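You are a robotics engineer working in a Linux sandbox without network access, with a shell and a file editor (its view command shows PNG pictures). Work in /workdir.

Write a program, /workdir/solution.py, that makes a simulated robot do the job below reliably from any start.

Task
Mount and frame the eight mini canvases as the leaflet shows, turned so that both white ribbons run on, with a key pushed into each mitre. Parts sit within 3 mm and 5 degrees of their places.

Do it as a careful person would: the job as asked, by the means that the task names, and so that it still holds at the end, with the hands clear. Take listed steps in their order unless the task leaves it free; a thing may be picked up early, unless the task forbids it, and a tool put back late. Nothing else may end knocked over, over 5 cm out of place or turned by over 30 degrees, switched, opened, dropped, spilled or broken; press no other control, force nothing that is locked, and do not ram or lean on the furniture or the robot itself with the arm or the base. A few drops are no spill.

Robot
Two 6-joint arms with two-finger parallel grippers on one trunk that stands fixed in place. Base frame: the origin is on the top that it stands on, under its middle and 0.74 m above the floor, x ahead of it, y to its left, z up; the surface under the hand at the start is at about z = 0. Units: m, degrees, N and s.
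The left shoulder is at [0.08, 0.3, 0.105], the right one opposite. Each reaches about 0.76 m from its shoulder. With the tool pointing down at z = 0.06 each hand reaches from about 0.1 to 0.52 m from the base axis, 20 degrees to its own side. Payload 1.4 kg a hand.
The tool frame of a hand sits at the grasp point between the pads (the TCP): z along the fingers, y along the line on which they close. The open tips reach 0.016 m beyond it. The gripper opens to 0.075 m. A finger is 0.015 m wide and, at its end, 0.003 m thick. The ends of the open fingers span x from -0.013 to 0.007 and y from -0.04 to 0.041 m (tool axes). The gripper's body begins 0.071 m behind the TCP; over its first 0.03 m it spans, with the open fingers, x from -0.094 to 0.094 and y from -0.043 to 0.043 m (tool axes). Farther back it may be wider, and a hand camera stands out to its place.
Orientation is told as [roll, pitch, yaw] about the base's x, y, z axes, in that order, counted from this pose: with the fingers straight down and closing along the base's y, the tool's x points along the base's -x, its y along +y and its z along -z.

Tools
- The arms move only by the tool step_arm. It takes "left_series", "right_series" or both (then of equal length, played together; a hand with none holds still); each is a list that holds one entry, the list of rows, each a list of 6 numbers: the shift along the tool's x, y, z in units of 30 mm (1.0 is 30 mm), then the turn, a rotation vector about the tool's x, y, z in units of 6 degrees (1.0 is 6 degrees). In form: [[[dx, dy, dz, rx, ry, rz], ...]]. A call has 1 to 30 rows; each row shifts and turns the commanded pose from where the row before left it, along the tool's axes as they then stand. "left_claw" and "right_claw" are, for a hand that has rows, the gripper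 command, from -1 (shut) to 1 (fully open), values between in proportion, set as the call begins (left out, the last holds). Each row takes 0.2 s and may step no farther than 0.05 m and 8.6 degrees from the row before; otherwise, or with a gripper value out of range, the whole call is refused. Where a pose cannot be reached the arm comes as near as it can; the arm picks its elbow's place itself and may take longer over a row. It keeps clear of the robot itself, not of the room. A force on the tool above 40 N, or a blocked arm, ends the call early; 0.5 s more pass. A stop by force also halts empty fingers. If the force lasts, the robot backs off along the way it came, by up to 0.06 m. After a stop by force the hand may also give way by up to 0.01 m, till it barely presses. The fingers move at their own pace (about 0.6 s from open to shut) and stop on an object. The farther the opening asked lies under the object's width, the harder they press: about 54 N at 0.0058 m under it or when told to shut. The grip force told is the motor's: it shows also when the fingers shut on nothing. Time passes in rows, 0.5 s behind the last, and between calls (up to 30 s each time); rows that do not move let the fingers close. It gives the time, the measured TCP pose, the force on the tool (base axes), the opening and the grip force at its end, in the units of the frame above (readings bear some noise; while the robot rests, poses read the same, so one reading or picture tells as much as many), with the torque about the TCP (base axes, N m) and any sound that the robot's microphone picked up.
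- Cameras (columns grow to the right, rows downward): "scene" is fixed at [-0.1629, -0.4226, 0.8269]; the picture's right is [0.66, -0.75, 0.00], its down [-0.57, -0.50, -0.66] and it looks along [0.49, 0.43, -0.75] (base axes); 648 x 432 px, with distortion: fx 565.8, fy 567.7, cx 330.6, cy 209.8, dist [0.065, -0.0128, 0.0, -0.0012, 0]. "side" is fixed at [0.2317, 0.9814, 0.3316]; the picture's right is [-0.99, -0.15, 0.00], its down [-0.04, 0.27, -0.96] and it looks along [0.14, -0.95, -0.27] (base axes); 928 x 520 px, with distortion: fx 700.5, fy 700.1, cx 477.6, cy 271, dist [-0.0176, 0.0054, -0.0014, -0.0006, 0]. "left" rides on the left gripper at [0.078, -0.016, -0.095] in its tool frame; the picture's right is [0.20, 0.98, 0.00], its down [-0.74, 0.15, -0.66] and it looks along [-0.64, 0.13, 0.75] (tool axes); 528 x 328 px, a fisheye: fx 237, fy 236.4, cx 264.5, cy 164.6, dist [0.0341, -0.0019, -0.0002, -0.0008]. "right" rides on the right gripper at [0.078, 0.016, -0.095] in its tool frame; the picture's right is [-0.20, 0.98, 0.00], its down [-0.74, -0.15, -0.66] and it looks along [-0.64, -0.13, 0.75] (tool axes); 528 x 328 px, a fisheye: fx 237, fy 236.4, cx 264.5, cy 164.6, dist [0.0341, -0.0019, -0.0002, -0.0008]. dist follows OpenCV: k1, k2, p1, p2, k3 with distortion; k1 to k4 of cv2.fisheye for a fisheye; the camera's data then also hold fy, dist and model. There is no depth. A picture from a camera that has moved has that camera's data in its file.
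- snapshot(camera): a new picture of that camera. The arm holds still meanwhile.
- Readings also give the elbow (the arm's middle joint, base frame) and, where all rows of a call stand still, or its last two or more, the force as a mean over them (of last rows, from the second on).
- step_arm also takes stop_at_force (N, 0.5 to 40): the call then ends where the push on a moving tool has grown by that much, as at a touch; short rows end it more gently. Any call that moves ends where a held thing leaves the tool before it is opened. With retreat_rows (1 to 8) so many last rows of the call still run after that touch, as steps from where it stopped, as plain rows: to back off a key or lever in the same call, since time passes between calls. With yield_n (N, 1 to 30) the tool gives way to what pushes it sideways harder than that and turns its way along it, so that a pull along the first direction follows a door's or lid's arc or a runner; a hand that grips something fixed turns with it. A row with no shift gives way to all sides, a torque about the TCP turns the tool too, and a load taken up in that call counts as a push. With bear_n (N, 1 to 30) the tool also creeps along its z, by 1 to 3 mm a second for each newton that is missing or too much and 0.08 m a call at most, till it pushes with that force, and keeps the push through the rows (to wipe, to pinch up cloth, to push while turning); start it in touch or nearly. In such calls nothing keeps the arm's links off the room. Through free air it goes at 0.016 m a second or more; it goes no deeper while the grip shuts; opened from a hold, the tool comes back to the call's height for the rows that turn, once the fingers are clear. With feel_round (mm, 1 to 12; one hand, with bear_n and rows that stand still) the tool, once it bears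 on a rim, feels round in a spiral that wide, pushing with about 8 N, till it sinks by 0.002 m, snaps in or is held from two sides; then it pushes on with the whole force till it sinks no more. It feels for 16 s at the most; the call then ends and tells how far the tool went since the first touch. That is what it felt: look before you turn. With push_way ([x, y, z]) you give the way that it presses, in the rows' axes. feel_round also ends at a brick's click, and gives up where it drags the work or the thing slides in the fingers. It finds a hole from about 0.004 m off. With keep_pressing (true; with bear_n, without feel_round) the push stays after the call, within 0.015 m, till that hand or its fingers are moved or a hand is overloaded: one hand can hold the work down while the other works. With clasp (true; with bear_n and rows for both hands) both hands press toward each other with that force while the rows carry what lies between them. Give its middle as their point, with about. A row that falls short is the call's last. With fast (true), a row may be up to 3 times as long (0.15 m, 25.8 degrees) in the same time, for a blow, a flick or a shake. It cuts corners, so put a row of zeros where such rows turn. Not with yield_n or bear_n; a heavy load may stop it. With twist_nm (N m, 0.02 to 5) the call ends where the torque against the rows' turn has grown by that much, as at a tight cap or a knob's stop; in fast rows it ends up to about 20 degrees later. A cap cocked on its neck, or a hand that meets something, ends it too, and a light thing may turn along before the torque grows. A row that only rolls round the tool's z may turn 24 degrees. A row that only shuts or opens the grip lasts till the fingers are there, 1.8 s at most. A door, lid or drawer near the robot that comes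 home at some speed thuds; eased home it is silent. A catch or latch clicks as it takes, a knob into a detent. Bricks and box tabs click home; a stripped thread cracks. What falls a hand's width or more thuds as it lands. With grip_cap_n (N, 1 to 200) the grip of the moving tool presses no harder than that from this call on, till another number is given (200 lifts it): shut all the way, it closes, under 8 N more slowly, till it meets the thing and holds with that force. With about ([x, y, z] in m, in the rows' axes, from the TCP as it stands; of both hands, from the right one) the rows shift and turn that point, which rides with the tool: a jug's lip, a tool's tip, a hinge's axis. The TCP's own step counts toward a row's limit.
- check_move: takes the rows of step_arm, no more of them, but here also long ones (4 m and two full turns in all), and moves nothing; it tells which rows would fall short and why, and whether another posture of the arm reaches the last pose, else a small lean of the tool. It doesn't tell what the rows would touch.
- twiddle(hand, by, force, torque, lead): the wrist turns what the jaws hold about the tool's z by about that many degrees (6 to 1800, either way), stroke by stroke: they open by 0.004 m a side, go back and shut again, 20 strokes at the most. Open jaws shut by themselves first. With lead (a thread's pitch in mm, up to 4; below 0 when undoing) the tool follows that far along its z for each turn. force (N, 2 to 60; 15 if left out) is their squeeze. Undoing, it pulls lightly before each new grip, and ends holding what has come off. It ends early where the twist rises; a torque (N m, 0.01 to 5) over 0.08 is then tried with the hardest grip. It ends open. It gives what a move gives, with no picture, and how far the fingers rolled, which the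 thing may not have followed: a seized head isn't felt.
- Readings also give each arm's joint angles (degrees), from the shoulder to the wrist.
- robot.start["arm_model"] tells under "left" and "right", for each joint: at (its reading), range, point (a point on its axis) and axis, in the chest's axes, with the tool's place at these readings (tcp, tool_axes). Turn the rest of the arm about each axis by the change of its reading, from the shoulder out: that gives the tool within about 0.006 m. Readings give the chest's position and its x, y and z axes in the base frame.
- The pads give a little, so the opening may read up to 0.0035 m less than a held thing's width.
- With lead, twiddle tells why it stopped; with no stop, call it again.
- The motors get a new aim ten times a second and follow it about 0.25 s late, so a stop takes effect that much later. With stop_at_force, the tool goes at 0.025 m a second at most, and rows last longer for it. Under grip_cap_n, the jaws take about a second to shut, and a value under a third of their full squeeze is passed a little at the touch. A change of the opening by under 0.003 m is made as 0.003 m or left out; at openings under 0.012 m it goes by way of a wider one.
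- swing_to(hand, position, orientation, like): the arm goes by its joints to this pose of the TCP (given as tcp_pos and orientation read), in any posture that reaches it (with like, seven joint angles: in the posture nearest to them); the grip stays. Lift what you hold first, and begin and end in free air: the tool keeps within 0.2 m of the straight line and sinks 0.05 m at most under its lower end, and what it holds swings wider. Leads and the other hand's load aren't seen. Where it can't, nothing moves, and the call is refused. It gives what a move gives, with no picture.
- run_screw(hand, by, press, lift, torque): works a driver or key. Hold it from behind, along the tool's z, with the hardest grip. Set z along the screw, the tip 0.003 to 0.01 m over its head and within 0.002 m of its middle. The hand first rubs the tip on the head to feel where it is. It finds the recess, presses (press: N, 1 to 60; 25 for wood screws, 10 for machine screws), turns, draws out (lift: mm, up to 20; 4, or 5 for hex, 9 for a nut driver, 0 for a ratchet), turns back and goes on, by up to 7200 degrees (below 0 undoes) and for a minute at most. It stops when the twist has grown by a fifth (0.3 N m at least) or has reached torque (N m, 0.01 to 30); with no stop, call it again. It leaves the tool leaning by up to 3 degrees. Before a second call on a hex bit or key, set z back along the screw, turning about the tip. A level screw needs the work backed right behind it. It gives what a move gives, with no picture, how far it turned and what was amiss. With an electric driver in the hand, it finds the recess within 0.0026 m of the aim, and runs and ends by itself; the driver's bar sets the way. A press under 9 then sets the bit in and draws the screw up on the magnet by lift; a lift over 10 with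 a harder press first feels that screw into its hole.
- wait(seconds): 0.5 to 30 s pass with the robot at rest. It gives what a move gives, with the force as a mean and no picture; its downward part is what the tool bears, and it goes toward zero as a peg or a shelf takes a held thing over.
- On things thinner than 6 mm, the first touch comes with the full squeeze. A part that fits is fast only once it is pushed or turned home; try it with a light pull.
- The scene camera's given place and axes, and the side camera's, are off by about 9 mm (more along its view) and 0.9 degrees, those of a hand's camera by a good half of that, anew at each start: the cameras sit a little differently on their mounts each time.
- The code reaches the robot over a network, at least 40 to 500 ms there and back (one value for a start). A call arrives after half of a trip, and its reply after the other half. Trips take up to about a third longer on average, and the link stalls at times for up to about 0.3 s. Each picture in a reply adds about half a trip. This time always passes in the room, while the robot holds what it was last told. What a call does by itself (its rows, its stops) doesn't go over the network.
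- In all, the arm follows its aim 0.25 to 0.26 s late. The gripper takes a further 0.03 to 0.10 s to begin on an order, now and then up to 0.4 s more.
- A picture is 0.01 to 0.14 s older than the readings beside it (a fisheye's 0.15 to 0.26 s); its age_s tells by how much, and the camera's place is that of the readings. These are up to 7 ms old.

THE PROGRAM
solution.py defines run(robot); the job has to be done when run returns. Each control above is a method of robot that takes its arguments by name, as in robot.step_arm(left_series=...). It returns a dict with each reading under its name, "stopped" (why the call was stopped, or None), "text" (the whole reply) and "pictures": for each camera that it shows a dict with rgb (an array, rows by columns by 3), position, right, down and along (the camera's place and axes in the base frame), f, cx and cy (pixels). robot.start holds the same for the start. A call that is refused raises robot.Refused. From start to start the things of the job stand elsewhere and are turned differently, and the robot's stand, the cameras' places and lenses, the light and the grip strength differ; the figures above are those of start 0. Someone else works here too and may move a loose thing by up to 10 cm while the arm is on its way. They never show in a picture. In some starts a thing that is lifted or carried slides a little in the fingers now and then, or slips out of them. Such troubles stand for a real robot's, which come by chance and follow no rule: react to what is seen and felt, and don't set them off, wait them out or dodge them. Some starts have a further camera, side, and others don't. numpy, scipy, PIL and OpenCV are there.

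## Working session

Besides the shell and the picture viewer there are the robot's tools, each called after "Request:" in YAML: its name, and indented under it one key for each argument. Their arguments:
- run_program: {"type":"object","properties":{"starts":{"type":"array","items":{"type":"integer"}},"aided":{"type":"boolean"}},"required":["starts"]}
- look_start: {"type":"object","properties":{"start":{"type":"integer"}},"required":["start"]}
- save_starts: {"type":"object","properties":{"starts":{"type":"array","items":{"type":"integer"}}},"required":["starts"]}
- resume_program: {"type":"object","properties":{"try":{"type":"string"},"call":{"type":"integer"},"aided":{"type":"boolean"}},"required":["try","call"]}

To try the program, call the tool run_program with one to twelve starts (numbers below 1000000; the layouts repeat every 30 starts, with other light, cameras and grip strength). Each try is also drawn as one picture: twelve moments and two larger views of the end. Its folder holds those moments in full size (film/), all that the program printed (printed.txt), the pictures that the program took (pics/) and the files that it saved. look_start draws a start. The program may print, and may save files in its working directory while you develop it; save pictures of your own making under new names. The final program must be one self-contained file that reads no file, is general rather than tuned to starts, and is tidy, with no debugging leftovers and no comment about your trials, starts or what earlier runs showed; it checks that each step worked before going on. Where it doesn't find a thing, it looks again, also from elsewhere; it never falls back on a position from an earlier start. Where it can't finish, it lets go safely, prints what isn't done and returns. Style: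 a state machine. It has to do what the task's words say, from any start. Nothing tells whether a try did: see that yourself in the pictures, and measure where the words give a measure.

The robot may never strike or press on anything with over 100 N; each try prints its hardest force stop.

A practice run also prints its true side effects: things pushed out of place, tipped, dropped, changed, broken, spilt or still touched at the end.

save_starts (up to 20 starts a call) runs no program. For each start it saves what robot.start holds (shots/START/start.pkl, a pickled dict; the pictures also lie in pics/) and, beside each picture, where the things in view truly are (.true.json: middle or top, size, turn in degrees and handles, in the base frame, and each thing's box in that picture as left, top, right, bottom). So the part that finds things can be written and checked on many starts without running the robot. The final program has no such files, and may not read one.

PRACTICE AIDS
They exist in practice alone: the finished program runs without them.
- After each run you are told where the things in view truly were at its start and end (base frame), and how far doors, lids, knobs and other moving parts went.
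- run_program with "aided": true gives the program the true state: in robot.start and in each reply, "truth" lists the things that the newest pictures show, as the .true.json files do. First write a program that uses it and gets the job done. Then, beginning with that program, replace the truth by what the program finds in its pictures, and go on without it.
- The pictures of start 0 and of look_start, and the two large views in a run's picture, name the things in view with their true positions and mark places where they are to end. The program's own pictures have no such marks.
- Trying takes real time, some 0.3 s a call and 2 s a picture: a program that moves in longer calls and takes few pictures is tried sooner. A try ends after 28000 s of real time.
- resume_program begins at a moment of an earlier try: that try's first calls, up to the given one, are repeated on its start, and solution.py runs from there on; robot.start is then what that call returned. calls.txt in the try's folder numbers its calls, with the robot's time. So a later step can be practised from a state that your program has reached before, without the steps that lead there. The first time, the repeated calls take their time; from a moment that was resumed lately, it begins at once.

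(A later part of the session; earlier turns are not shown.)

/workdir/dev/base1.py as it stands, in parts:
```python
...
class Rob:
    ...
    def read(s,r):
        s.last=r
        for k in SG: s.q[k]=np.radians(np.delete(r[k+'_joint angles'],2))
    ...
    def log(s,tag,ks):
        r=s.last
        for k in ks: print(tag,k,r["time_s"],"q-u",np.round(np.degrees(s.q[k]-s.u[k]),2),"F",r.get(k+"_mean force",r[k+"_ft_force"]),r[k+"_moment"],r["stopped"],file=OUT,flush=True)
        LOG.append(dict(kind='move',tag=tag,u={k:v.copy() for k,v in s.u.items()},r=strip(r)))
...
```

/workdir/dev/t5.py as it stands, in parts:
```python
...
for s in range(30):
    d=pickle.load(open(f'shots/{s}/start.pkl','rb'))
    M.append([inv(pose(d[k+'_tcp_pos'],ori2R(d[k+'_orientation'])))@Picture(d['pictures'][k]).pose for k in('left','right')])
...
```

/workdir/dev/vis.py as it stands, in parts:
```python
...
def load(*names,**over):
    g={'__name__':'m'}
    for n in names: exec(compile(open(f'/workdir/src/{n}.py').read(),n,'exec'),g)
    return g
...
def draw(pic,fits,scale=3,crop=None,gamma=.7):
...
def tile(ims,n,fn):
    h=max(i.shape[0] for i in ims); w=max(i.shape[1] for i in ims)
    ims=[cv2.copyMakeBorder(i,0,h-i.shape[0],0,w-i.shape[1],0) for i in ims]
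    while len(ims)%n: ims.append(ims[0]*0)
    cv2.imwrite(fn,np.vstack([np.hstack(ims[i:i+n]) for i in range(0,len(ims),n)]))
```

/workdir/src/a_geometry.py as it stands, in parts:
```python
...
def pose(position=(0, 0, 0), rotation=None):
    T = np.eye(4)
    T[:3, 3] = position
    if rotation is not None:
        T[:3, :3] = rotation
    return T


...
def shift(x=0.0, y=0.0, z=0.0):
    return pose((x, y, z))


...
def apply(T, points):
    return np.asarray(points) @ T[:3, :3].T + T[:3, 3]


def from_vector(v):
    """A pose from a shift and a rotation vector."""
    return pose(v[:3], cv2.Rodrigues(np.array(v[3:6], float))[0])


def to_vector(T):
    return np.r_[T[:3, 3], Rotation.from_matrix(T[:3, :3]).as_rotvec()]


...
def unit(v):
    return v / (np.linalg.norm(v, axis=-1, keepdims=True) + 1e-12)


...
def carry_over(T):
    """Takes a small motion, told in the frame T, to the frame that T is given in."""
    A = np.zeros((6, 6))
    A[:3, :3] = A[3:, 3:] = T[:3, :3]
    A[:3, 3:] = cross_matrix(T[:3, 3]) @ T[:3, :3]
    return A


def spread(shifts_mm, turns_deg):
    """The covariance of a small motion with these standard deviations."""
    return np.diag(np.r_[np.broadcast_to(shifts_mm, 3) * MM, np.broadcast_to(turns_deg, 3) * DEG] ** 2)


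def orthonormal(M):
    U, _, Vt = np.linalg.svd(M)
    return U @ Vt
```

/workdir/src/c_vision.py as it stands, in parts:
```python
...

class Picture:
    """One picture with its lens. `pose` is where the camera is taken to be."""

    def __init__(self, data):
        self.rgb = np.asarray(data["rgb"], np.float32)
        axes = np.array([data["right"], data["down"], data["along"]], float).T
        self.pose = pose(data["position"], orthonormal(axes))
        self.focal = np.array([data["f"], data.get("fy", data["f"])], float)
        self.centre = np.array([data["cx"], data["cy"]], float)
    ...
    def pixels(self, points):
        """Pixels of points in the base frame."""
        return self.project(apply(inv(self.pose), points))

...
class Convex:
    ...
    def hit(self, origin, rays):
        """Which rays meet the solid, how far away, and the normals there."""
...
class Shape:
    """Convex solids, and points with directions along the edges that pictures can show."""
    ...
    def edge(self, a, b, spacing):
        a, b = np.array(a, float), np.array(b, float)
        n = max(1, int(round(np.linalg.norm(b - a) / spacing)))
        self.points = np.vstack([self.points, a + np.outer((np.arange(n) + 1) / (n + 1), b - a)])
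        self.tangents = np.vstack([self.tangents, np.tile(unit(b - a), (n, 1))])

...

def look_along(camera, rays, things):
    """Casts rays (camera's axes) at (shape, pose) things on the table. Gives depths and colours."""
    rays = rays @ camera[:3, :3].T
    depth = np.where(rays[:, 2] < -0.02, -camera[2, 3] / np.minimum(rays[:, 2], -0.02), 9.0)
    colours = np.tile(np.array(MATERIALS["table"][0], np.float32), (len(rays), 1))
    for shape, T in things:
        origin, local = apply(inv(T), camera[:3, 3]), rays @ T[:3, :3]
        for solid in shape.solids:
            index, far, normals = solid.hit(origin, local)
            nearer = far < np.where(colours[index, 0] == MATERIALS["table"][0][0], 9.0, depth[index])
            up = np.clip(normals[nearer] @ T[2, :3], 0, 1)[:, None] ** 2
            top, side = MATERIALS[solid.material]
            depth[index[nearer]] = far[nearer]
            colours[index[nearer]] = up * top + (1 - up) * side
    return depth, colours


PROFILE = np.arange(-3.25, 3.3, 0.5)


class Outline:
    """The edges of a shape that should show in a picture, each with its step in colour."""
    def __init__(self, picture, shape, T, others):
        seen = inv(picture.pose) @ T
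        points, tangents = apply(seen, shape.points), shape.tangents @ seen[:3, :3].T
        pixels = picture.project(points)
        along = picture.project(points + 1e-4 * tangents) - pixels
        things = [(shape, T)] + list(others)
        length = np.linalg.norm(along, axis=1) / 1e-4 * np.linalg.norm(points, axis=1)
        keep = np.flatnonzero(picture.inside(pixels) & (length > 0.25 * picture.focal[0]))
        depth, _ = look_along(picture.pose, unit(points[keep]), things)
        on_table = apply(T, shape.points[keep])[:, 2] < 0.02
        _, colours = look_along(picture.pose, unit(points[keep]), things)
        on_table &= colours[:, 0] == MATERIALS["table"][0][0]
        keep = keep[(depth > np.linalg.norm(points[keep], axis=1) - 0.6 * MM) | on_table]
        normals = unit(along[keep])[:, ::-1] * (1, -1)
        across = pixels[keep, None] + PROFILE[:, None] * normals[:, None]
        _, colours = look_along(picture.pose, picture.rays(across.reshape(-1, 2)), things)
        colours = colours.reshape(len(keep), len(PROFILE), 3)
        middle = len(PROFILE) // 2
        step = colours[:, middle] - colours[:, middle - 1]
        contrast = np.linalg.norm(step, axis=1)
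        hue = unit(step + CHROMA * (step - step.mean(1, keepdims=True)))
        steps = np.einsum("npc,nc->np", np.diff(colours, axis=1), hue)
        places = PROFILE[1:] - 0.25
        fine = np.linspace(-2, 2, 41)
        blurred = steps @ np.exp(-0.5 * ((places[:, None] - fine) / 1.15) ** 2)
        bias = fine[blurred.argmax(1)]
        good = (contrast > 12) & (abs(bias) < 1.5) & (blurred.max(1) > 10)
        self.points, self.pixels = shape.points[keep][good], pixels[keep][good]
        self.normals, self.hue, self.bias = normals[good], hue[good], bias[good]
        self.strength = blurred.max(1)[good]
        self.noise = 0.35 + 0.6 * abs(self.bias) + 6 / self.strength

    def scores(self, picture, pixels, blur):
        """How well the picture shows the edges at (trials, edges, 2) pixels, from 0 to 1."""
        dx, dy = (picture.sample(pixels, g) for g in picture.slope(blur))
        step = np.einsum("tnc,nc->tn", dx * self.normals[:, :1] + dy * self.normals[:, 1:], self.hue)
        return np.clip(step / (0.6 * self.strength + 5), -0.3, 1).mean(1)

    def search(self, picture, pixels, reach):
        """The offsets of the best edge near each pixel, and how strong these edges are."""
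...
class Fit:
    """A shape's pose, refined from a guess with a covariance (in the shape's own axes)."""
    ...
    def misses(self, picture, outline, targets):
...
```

View /workdir/v/a.png

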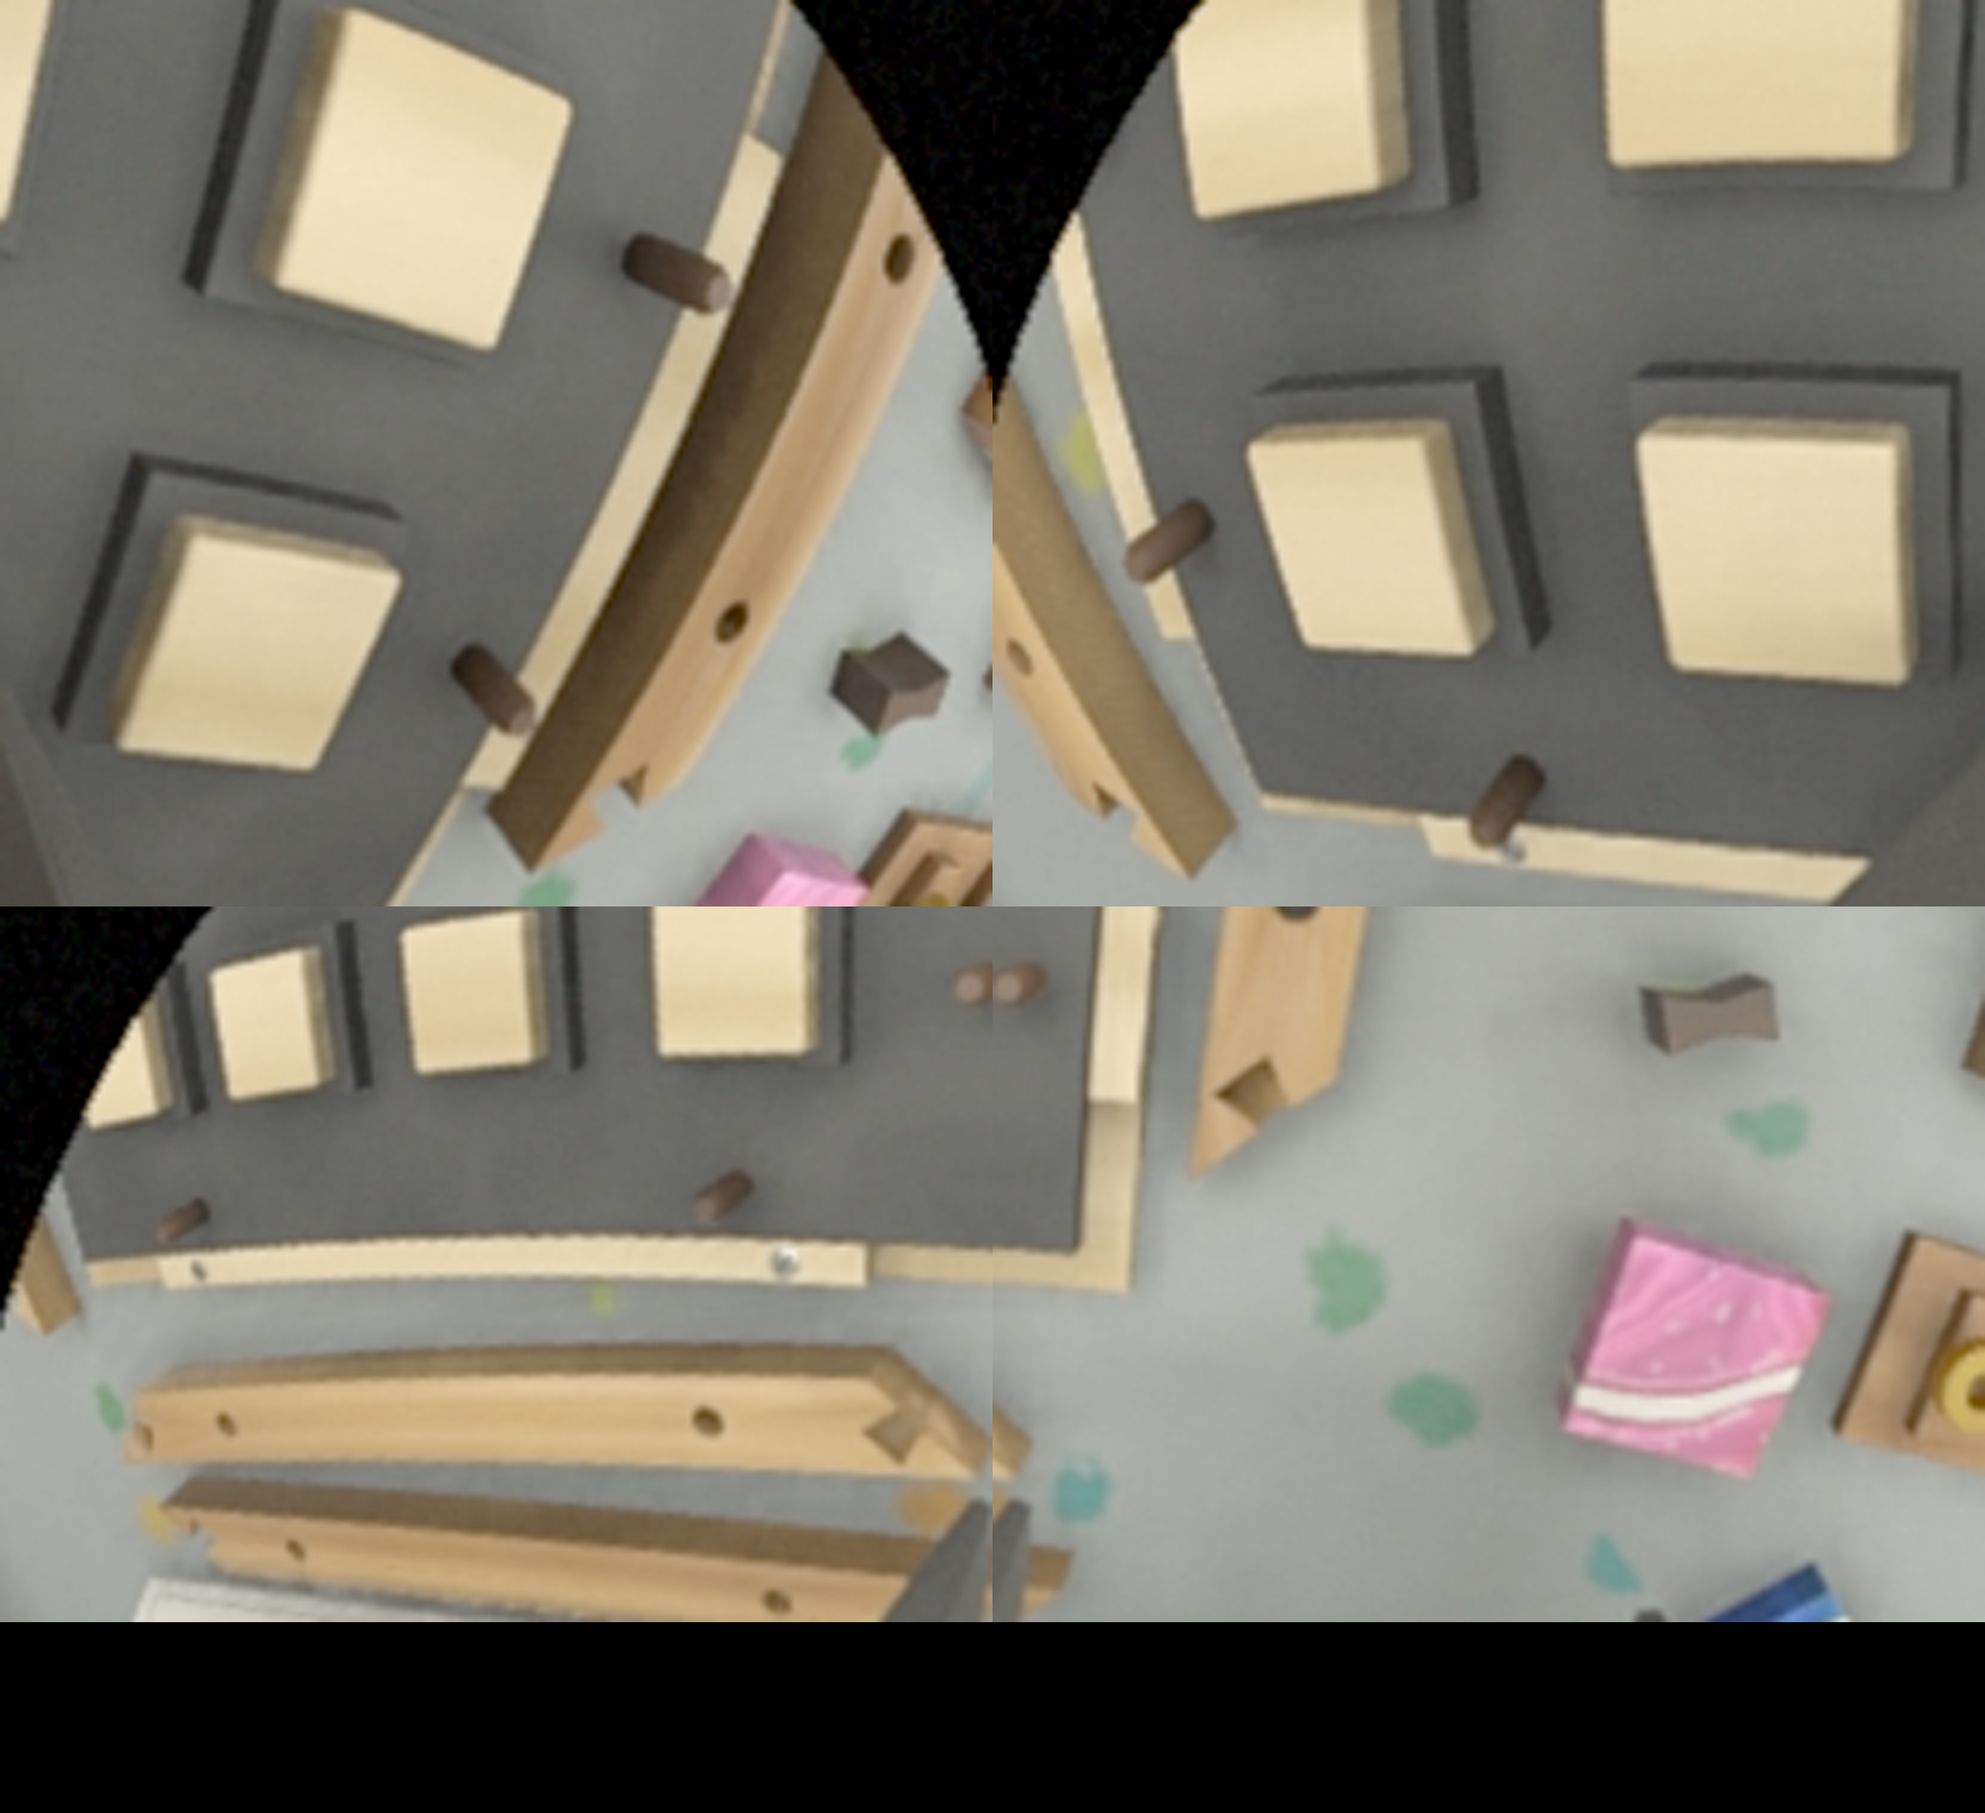

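```bash
cd /workdir && cat > dev/b1.py <<'E'
import sys; sys.path.insert(0,'dev')
from vis import *; from kin0 import ori2R
globals().update(load('a_geometry','c_vision'))
np.set_printoptions(suppress=True,linewidth=200,precision=2)
BYS={0:.06,15:-.02,25:.175,29:-.32,1:-.12,12:.025}
V=[]
for s in BYS:
    L=pickle.load(open(f'runs/006_start{s}/log.pkl','rb'))
    for e in L:
        if e['kind']=='snap' and e['tag'] in('view','claw'):
            k=e['cam']; d=e['r']['pictures'][k]
            V.append(dict(s=s,k=k,tag=e['tag'],d=d,u=e['u'][k],prev=e['prev']))
pickle.dump(V,open('dev/views.pkl','wb'))
print(len(V), sum(v['tag']=='view' for v in V))
ims=[]
for v in [v for v in V if v['tag']=='view'][::11][:24]:
    ims.append(v['d']['rgb'][...,::-1])
tile(ims,4,'v/a.png')
E
python dev/b1.py
```

```text
358 286
```

View /workdir/v/a.png

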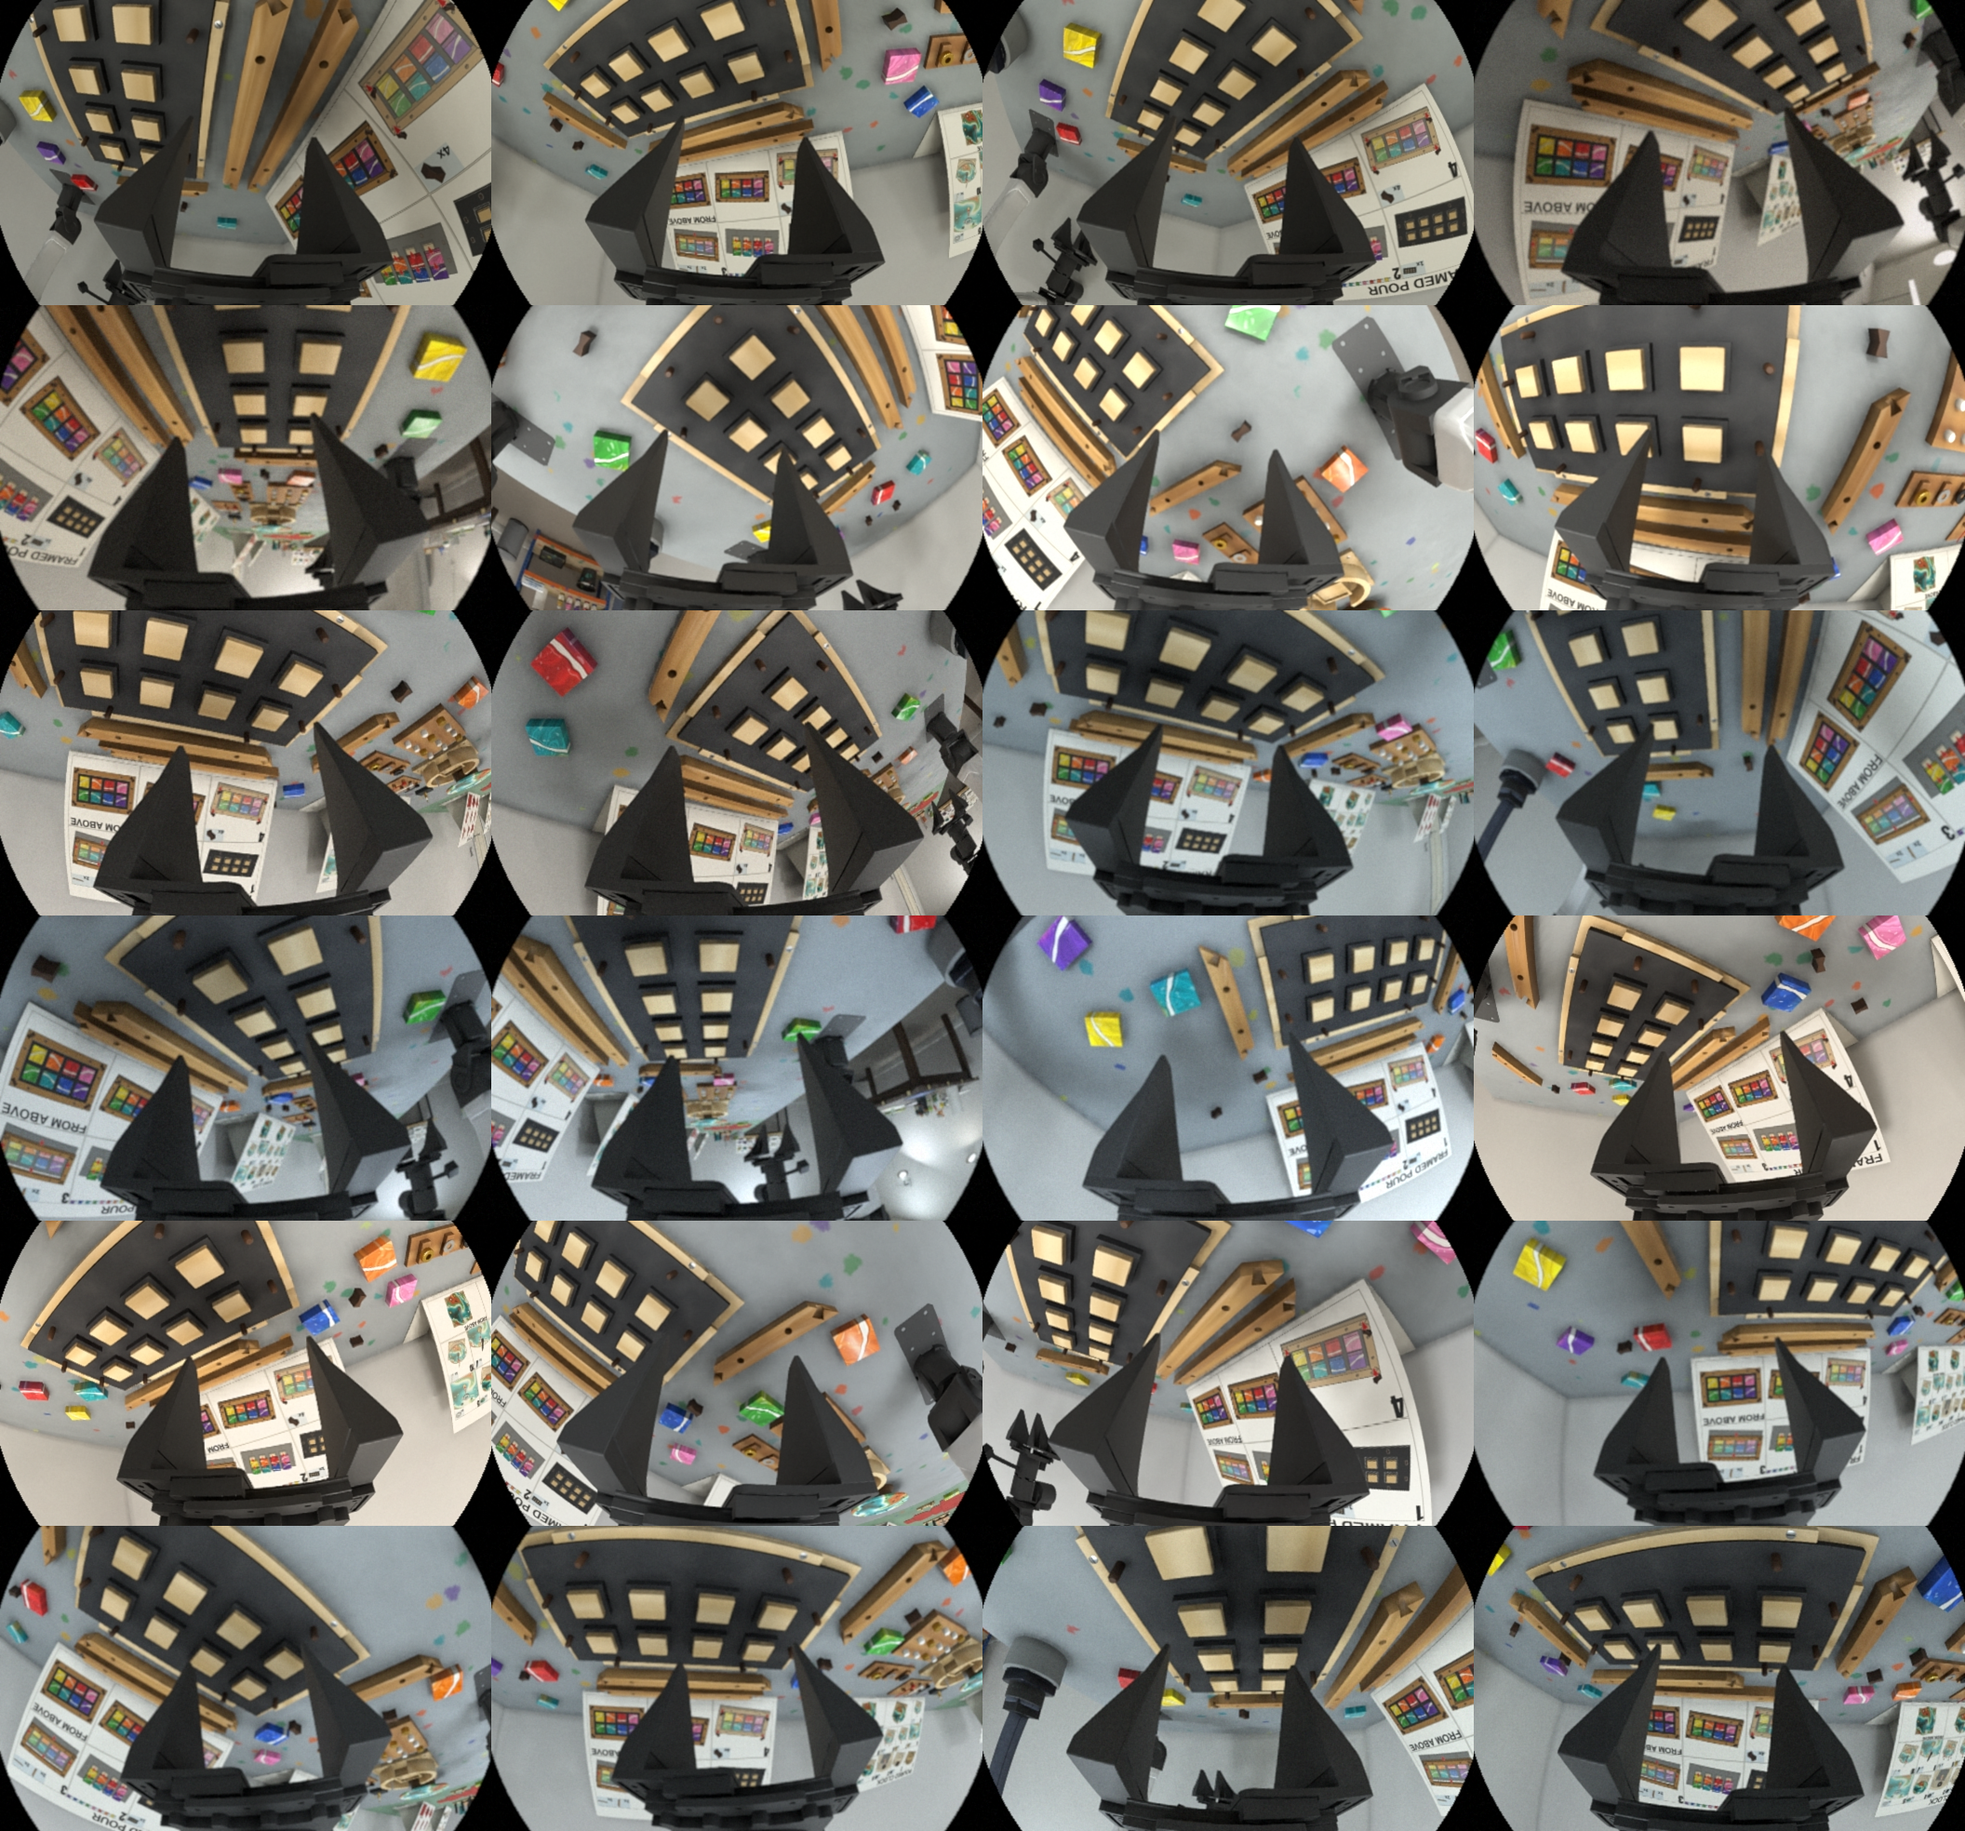

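```bash
cd /workdir && python - <<'E'
import sys; sys.path.insert(0,'dev')
from vis import *
V=pickle.load(open('dev/views.pkl','rb'))
ims=[]
for k in('left','right'):
  c=[v for v in V if v['tag']=='claw' and v['s']==(25 if k=='left' else 12) and v['k']==k]
  for v in (c[0],c[2],c[4]):
    im=v['d']['rgb'][100:328,70:460,::-1]; im=(255*np.clip(im/170.,0,1)**.6).astype(np.uint8)
    ims.append(cv2.resize(im,None,fx=2.6,fy=2.6,interpolation=cv2.INTER_CUBIC)); print(v['prev'][k+'_grip_width'])
tile([ims[i] for i in(0,3,1,4,2,5)],2,'v/a.png')
E
```

```text
0.0749
0.025
0.0
0.075
0.025
0.0
```

View /workdir/v/a.png

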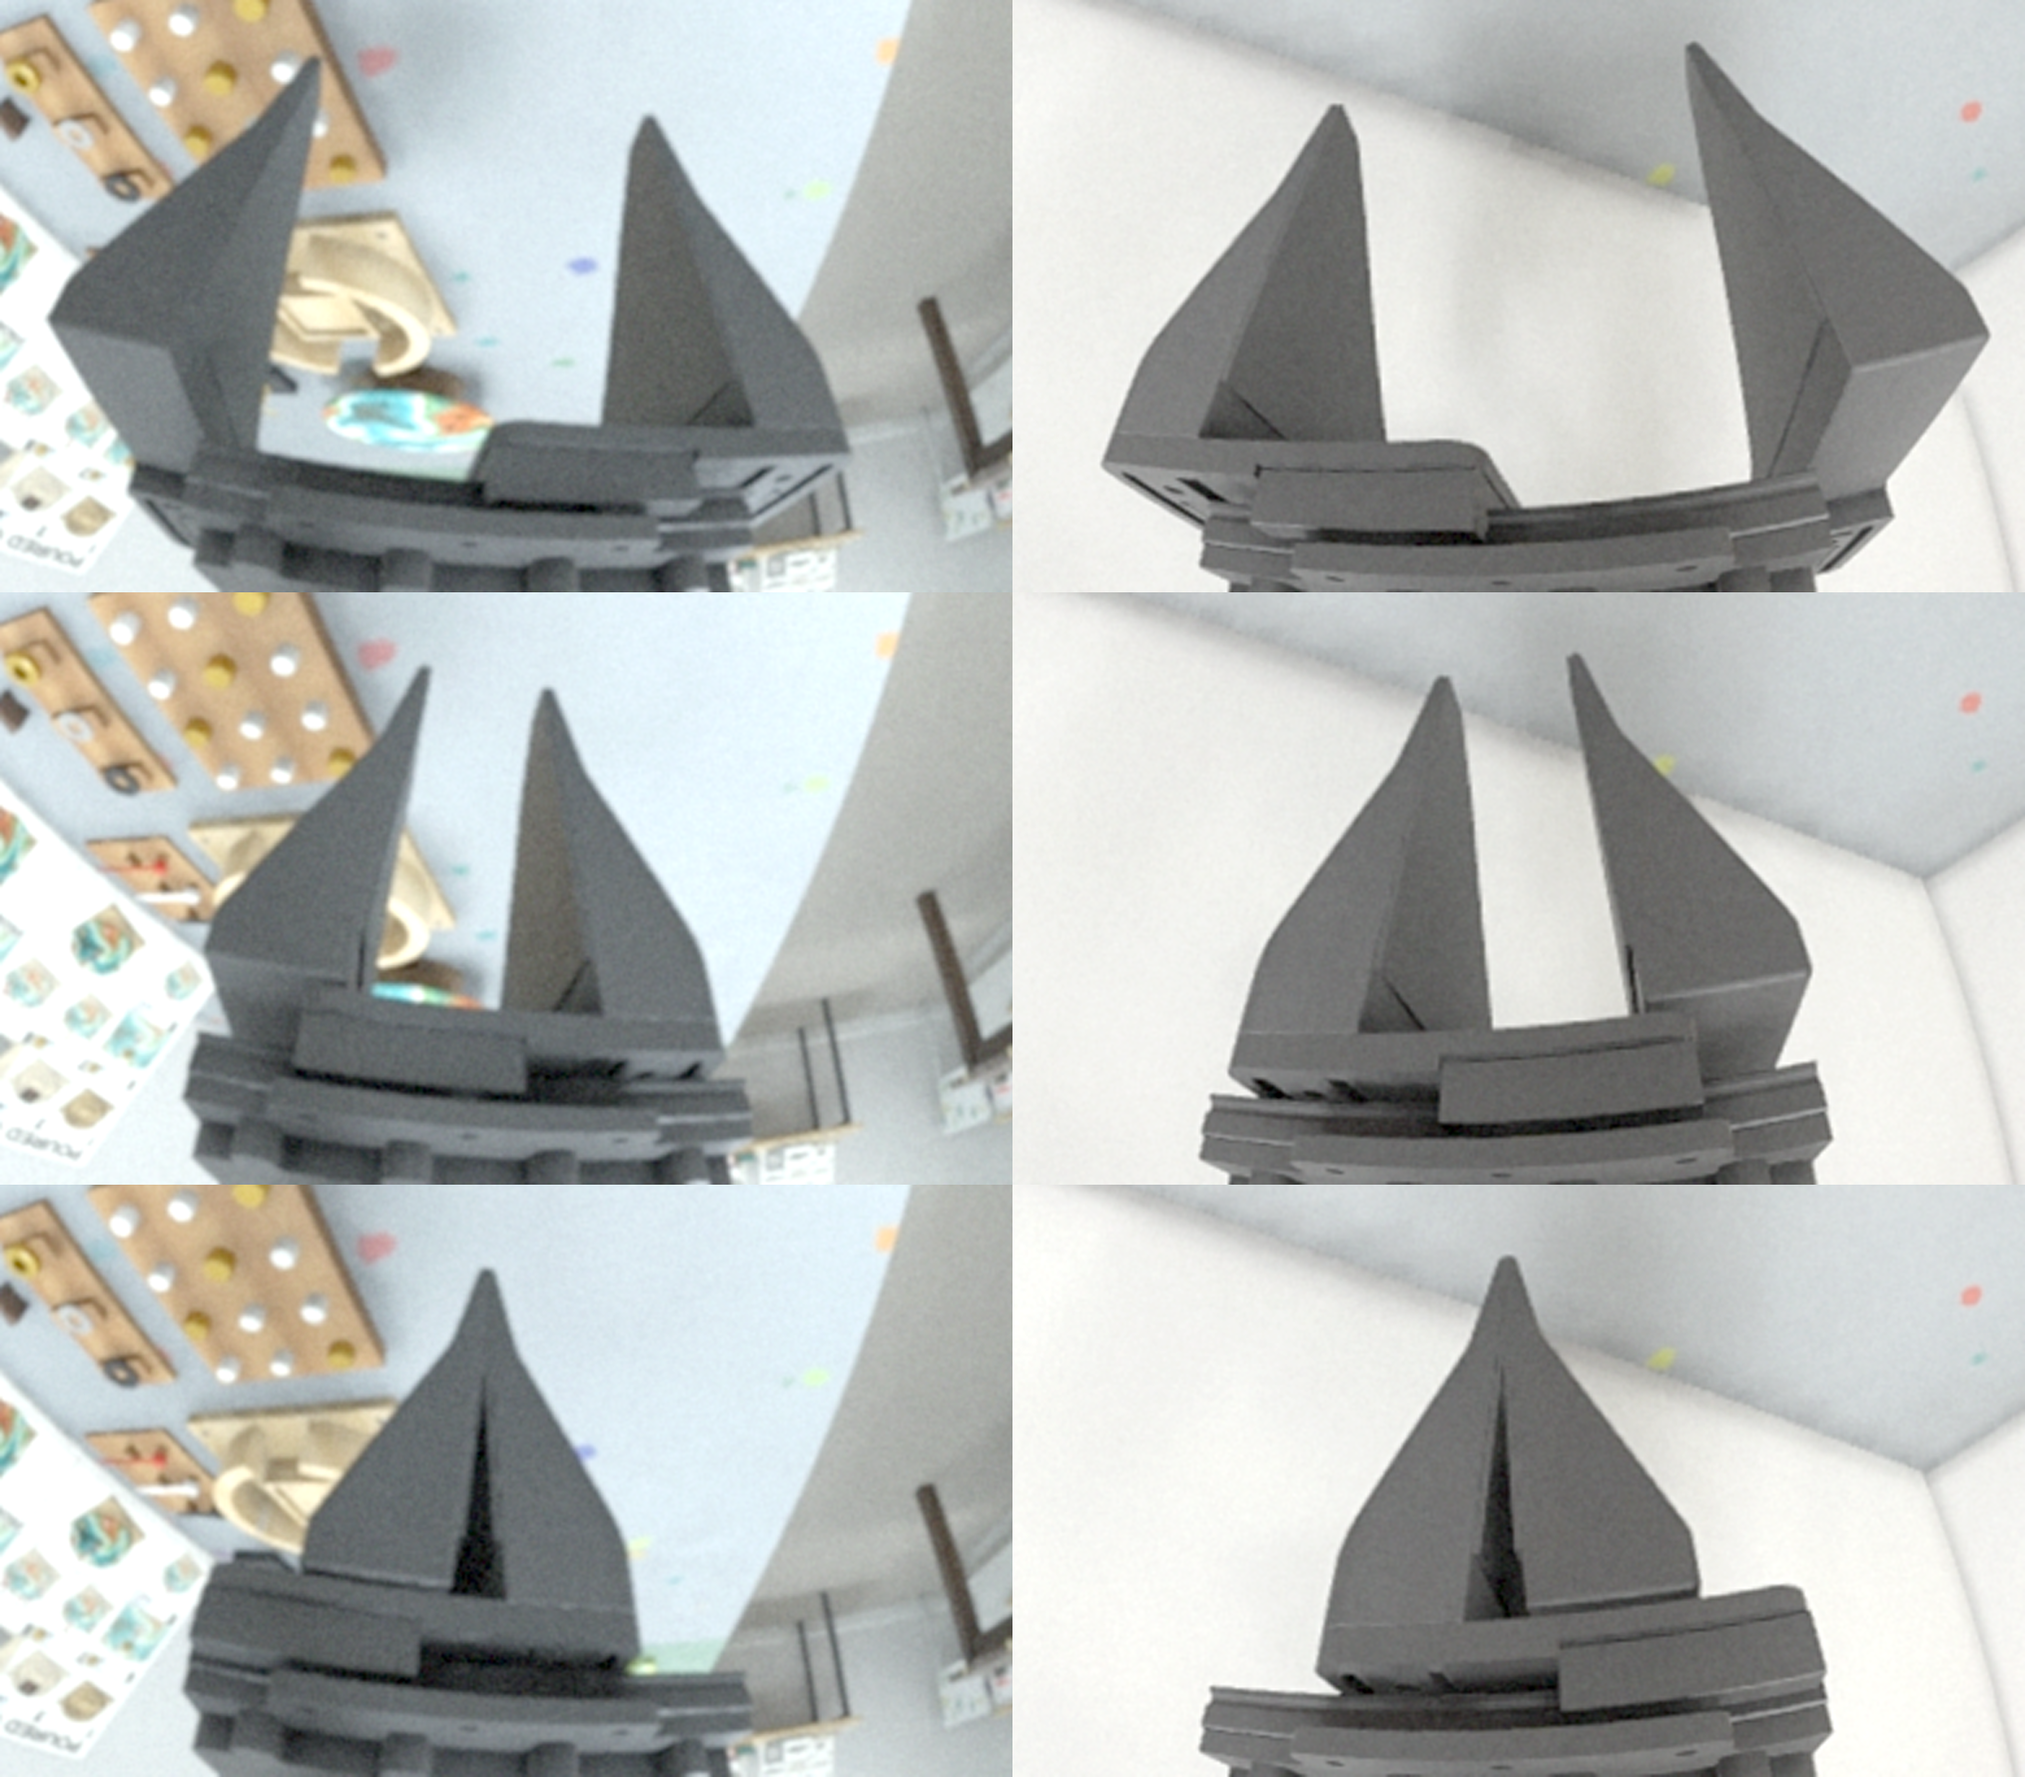

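```bash
cd /workdir && python - <<'E'
import re
s=open('src/c_vision.py').read()
a=s.index('def look_along'); b=s.index('PROFILE = ')
s=s[:a]+'''def look_along(camera, rays, things):
    """Casts rays (camera's axes) at (shape, pose) things. Gives depths and expected colours."""
    rays = rays @ camera[:3, :3].T
    depth = np.full(len(rays), np.inf)
    colours = np.tile(np.array(MATERIALS["table"][0], np.float32), (len(rays), 1))
    for shape, T in things:
        origin, local = apply(inv(T), camera[:3, 3]), rays @ T[:3, :3]
        for solid in shape.solids:
            index, far, normals = solid.hit(origin, local)
            if len(index):
                nearer = far < depth[index]
                up = np.clip(normals[nearer] @ T[2, :3], 0, 1)[:, None] ** 2
                top, side = MATERIALS[solid.material]
                depth[index[nearer]] = far[nearer]
                colours[index[nearer]] = up * top + (1 - up) * side
    return depth, colours


'''+s[b:]
s=s.replace('''        on_table = apply(T, shape.points[keep])[:, 2] < 0.02
        _, colours = look_along(picture.pose, unit(points[keep]), things)
        on_table &= colours[:, 0] == MATERIALS["table"][0][0]
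        keep = keep[(depth > np.linalg.norm(points[keep], axis=1) - 0.6 * MM) | on_table]
''','''        keep = keep[depth > np.linalg.norm(points[keep], axis=1) - 0.6 * MM]
''')
s=s.replace('''        self.points, self.pixels = shape.points[keep][good], pixels[keep][good]
''','''        self.index = keep[good]
        self.points, self.pixels = shape.points[self.index], pixels[self.index]
''')
s=s.replace('''class Picture:''','''MATERIALS = {  # rough colours of upward and of upright faces
    "table": ((125, 130, 130), (125, 130, 130)),
    "finger": ((42, 42, 40), (42, 42, 40)),
    "board": ((58, 58, 56), (25, 25, 25)),
    "pale": ((222, 195, 140), (145, 118, 75)),
    "dowel": ((95, 70, 55), (45, 30, 22)),
    "bar": ((185, 140, 80), (105, 75, 38)),
    "hole": ((70, 48, 22), (70, 48, 22)),
    "key": ((75, 58, 50), (38, 30, 26)),
}
CHROMA = 1.0  # the extra weight of hue over brightness when edges are compared


class Picture:''',1)
open('src/c_vision.py','w').write(s)
E
cat > dev/ba.py <<'E'
import sys; sys.path.insert(0,'/workdir/dev')
from vis import *
G=load('a_geometry','c_vision'); globals().update({k:v for k,v in G.items() if k!='__name__'})
np.set_printoptions(suppress=True,linewidth=200,precision=2)
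def bundle(model,P,sd,obs,groups,reach=1.5,its=2,pr=True):
    """model(P,variant)->Shape; obs: dict(pic,var,g,others); groups: {g:[T,T0,cov]}; shape pose in pic frame is groups[g][0]"""
    names=[k for k in P if k in sd]; P0=dict(P)
    for it in range(its):
        cache={}
        def mod(var):
            if var not in cache:
                s=model(P,var); D=[]
                for n in names:
                    for e in(1e-4,-1e-4):
                        q=model({**P,n:P[n]+e},var).points
                        if len(q)==len(s.points): D.append((q-s.points)/e); break
                cache[var]=s,np.array(D).reshape(len(names),len(s.points),3)
            return cache[var]
        H=np.zeros((len(names),)*2); b=np.zeros(len(names)); GH={}; tot=[]; 
        for o in obs:
            s,D=mod(o['var']); T=groups[o['g']][0]; pic=o['pic']
            ol=Outline(pic,s,T,o.get('others',()))
            if len(ol.points)<6: continue
            off,found=ol.search(pic,ol.pixels,reach)
            f=Fit.__new__(Fit); f.pose=T
            m,J=f.misses(pic,ol,np.einsum('nc,nc->n',ol.pixels,ol.normals)+off)
            w=found/ol.noise**2/(1+(m/(0.6*reach))**2)**2*.5
            Jp=np.einsum('knc,nc->nk',D[:,ol.index],J[:,:3])
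            f.outline=ol; f.errors=np.where(found,m,9); o['fit']=f; tot.append(f.errors)
            H+=Jp.T@(Jp*w[:,None]); b+=Jp.T@(w*m)
            g=GH.setdefault(o['g'],[np.zeros((6,6)),np.zeros((6,len(names))),np.zeros(6)])
            g[0]+=J.T@(J*w[:,None]); g[1]+=J.T@(Jp*w[:,None]); g[2]+=J.T@(w*m)
        for k,g in GH.items():
            T,T0,C=groups[k]; Pi=np.linalg.inv(C); g[0]+=Pi; g[2]-=Pi@to_vector(inv(T0)@T)
            A=np.linalg.inv(g[0]); H-=g[1].T@A@g[1]; b-=g[1].T@A@g[2]
        s_=np.array([sd[n] for n in names]); H+=np.diag(1/s_**2); b-=np.array([P[n]-P0[n] for n in names])/s_**2
        d=np.linalg.solve(H,b) if names else np.zeros(0)
        for n,x in zip(names,d): P[n]+=x
        for k,g in GH.items(): groups[k][0]=groups[k][0]@from_vector(np.linalg.solve(g[0],g[2]-g[1]@d))
        e=np.concatenate(tot); print('reach',reach,'n',len(e),'inl %.3f rms %.3f'%((abs(e)<.9).mean(),e[abs(e)<.9].std()))
    if pr and names: print(' '.join('%s=%.2f(%.2f)'%(n,P[n],x) for n,x in zip(names,np.sqrt(np.diag(np.linalg.inv(H))))))
    return P
CAM={}
for k,sg in(('left',1),('right',-1)):
    CAM[k]=pose((.078,-.016*sg,-.095),orthonormal(np.array([[.2029*sg,-.7385,-.6431],[.9792,.153*sg,.1333*sg],[0,-.6567,.7541]])))
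E
cat > dev/f1.py <<'E'
from ba import *
def finger(P,var):
    k,op=var; s=Shape()
    for sg in(1,-1):
        L=[[(P[f'f{i}'],P[f'i{i}'],P[f'z{i}']),(P[f'f{i}'],P[f'o{i}'],P[f'z{i}']),(P[f'b{i}'],P[f'o{i}'],P[f'z{i}']),(P[f'b{i}'],P[f'i{i}'],P[f'z{i}'])] for i in range(5)]
        L=(np.array(L)*MM+(0,op/2,0))*(1,sg,1)
        for i in range(4):
            s.solid(np.vstack(L[i:i+2]),'finger')
            for j in(0,1,3):
                if i<3: s.edge(L[i,j],L[i+1,j],2*MM if i==0 else 3*MM)
        s.edge(L[0,0],L[0,1],.7*MM)
    s.solid([(x,y,z) for x in(-.094,.012) for y in(-.065,.065) for z in(-.064,-.075)],'finger')
    return s
P=dict(z0=16,f0=6.5,b0=-2.5,i0=0,o0=1.4, z1=8,f1=7,b1=-9,i1=0,o1=2.8, z2=-11,f2=7.5,b2=-25,i2=0,o2=6.3, z3=-48,f3=7.5,b3=-50,i3=2,o3=22, z4=-62,f4=7.5,b4=-58,i4=3,o4=23.5)
sd={k:3. for k in P if k not in('z1',) and k[1]!='4'}
V=pickle.load(open('dev/views.pkl','rb'))
obs=[]; groups={}
def add(d,k,op,g):
    pic=Picture(d); pic.pose=CAM[k]
    obs.append(dict(pic=pic,var=(k,round(op,3)),g=g)); groups[g]=[np.eye(4),np.eye(4),carry_over(CAM[k])@spread(3,.4)@carry_over(CAM[k]).T]
for v in V:
    if v['tag']=='claw': add(v['d'],v['k'],v['prev'][v['k']+'_grip_width'],(v['s'],v['k']))
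for s in range(30):
    d=pickle.load(open(f'shots/{s}/start.pkl','rb'))
    for k in('left','right'): add(d['pictures'][k],k,.075,(s,k))
rng=np.random.default_rng(0)
done=set()
for o in obs:
    if o['g'] in done: continue
    done.add(o['g']); pic=o['pic']; s=finger(P,o['var']); ol=Outline(pic,s,np.eye(4),())
    D=rng.normal(size=(3000,3))*3.5*MM
    sc=ol.scores(pic,pic.pixels(ol.points+D[:,None]),2.5)
    f=Fit(pic,s,np.eye(4),groups[o['g']][2],start=shift(*D[sc.argmax()]),reaches=(6,4,3))
    groups[o['g']][0]=f.pose
for r in(4,2.5,1.5,1.5): bundle(finger,P,sd,obs,groups,r,2)
E=np.array([to_vector(inv(CAM[g[1]])@inv(T[0])@CAM[g[1]]) for g,T in groups.items()])*np.r_[[1e3]*3,[1/DEG]*3]
print(E.mean(0),E.std(0),abs(E).max(0)); print(E[:12])
print(np.array([np.mean(abs(o['fit'].errors)<.9) for o in obs]))
pickle.dump((P,groups),open('dev/finger.pkl','wb'))
tile([draw(obs[i]['pic'],[obs[i]['fit']],2.6,(70,100,460,328)) for i in(0,1,4,5,8,9)],2,'v/a.png')
E
time python dev/f1.py
```

```text
reach 4 n 12533 inl 0.782 rms 0.405
reach 4 n 12671 inl 0.917 rms 0.288
z0=14.35(0.22) f0=7.76(0.39) b0=-5.40(0.49) i0=0.06(0.04) o0=2.38(0.05) f1=7.68(0.38) b1=-10.88(0.41) i1=-0.09(0.03) o1=3.59(0.05) z2=-11.68(0.21) f2=7.58(0.37) b2=-28.24(0.39) i2=0.77(0.02) o2=7.05(0.04) z3=-43.02(2.14) f3=7.85(0.37) b3=-56.41(1.93) i3=2.77(0.15) o3=19.83(0.88)
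reach 2.5 n 12114 inl 0.926 rms 0.245
reach 2.5 n 12233 inl 0.929 rms 0.204
z0=16.83(0.30) f0=7.22(0.39) b0=-4.53(0.45) i0=0.16(0.04) o0=2.61(0.04) f1=7.16(0.38) b1=-12.69(0.45) i1=0.00(0.03) o1=4.25(0.06) z2=-10.04(0.29) f2=7.24(0.37) b2=-28.78(0.39) i2=0.90(0.02) o2=7.40(0.04) z3=-41.79(2.14) f3=7.37(0.37) b3=-57.45(1.94) i3=2.88(0.14) o3=20.50(0.88)
reach 1.5 n 12780 inl 0.930 rms 0.191
reach 1.5 n 13375 inl 0.926 rms 0.176
z0=17.54(0.30) f0=7.01(0.39) b0=-4.35(0.44) i0=0.18(0.04) o0=2.75(0.04) f1=6.92(0.38) b1=-13.23(0.45) i1=0.05(0.03) o1=4.52(0.06) z2=-9.39(0.29) f2=7.01(0.37) b2=-28.75(0.40) i2=0.94(0.02) o2=7.55(0.04) z3=-41.36(2.13) f3=7.05(0.37) b3=-57.79(1.94) i3=2.95(0.14) o3=20.83(0.89)
reach 1.5 n 13592 inl 0.927 rms 0.175
reach 1.5 n 13628 inl 0.925 rms 0.173
z0=17.80(0.29) f0=6.99(0.39) b0=-4.39(0.43) i0=0.19(0.04) o0=2.76(0.04) f1=6.90(0.38) b1=-13.47(0.45) i1=0.06(0.03) o1=4.57(0.06) z2=-9.15(0.29) f2=6.99(0.37) b2=-28.78(0.40) i2=0.94(0.02) o2=7.56(0.04) z3=-41.21(2.13) f3=7.03(0.37) b3=-57.94(1.94) i3=2.96(0.14) o3=20.88(0.89)
[ 0.65 -1.69  1.86  0.05  0.13  0.08] [2.95 2.72 5.71 0.28 0.3  0.29] [ 8.33  8.44 14.45  0.65  0.87  0.71]
[[-4.52 -2.13  0.59  0.28  0.07  0.14]
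 [ 0.86 -0.53 14.45 -0.08  0.21 -0.16]
 [ 8.33 -6.13 -5.59  0.42  0.04 -0.17]
 [-0.66 -1.94 13.02  0.25 -0.03  0.15]
 [ 4.15 -0.03 -3.81  0.2   0.56 -0.43]
 [ 2.7  -4.56  5.69 -0.01 -0.37  0.11]
 [-0.8  -4.94 13.53 -0.08  0.41 -0.42]
 [-2.03 -2.1  -4.52 -0.23  0.21  0.09]
 [ 4.21 -2.23  7.84 -0.14 -0.28 -0.17]
 [-1.75 -2.03 -9.77 -0.18  0.82  0.14]
 [-1.22 -4.15  3.32  0.12  0.02  0.15]
 [ 1.17  1.73  5.47  0.33  0.07 -0.26]]
[0.97 0.99 0.96 0.99 1.   0.96 1.   0.98 0.15 0.13 0.98 0.99 0.95 1.   0.97 1.   0.97 1.   0.97 1.   0.14 0.13 0.97 1.   0.97 0.99 0.94 0.98 0.97 0.99 0.98 0.99 0.13 0.13 0.97 0.99 1.   0.99 0.99
 0.97 0.98 1.   1.   0.94 0.11 0.19 1.   0.98 0.97 0.99 0.95 1.   0.98 1.   1.   1.   0.13 0.15 0.97 0.99 0.97 1.   0.95 1.   0.97 1.   0.98 1.   0.15 0.13 0.97 1.   0.95 0.98 0.99 0.86 0.99 0.94
 0.97 0.98 0.97 0.41 0.99 0.79 0.98 0.97 0.99 0.79 0.93 0.94 0.99 0.96 1.   0.96 1.   0.89 0.97 0.96 0.98 0.9  1.   0.99 0.98 0.99 0.91 0.98 0.96 0.91 0.96 0.91 1.   1.   0.89 0.99 0.97 0.97 0.99
 0.85 0.94 0.99 0.96 0.98 0.94 0.97 0.94 0.95 0.99 0.98 1.   1.   1.   0.92]
real	0m9.587s
user	0m8.872s
sys	0m0.977s
```

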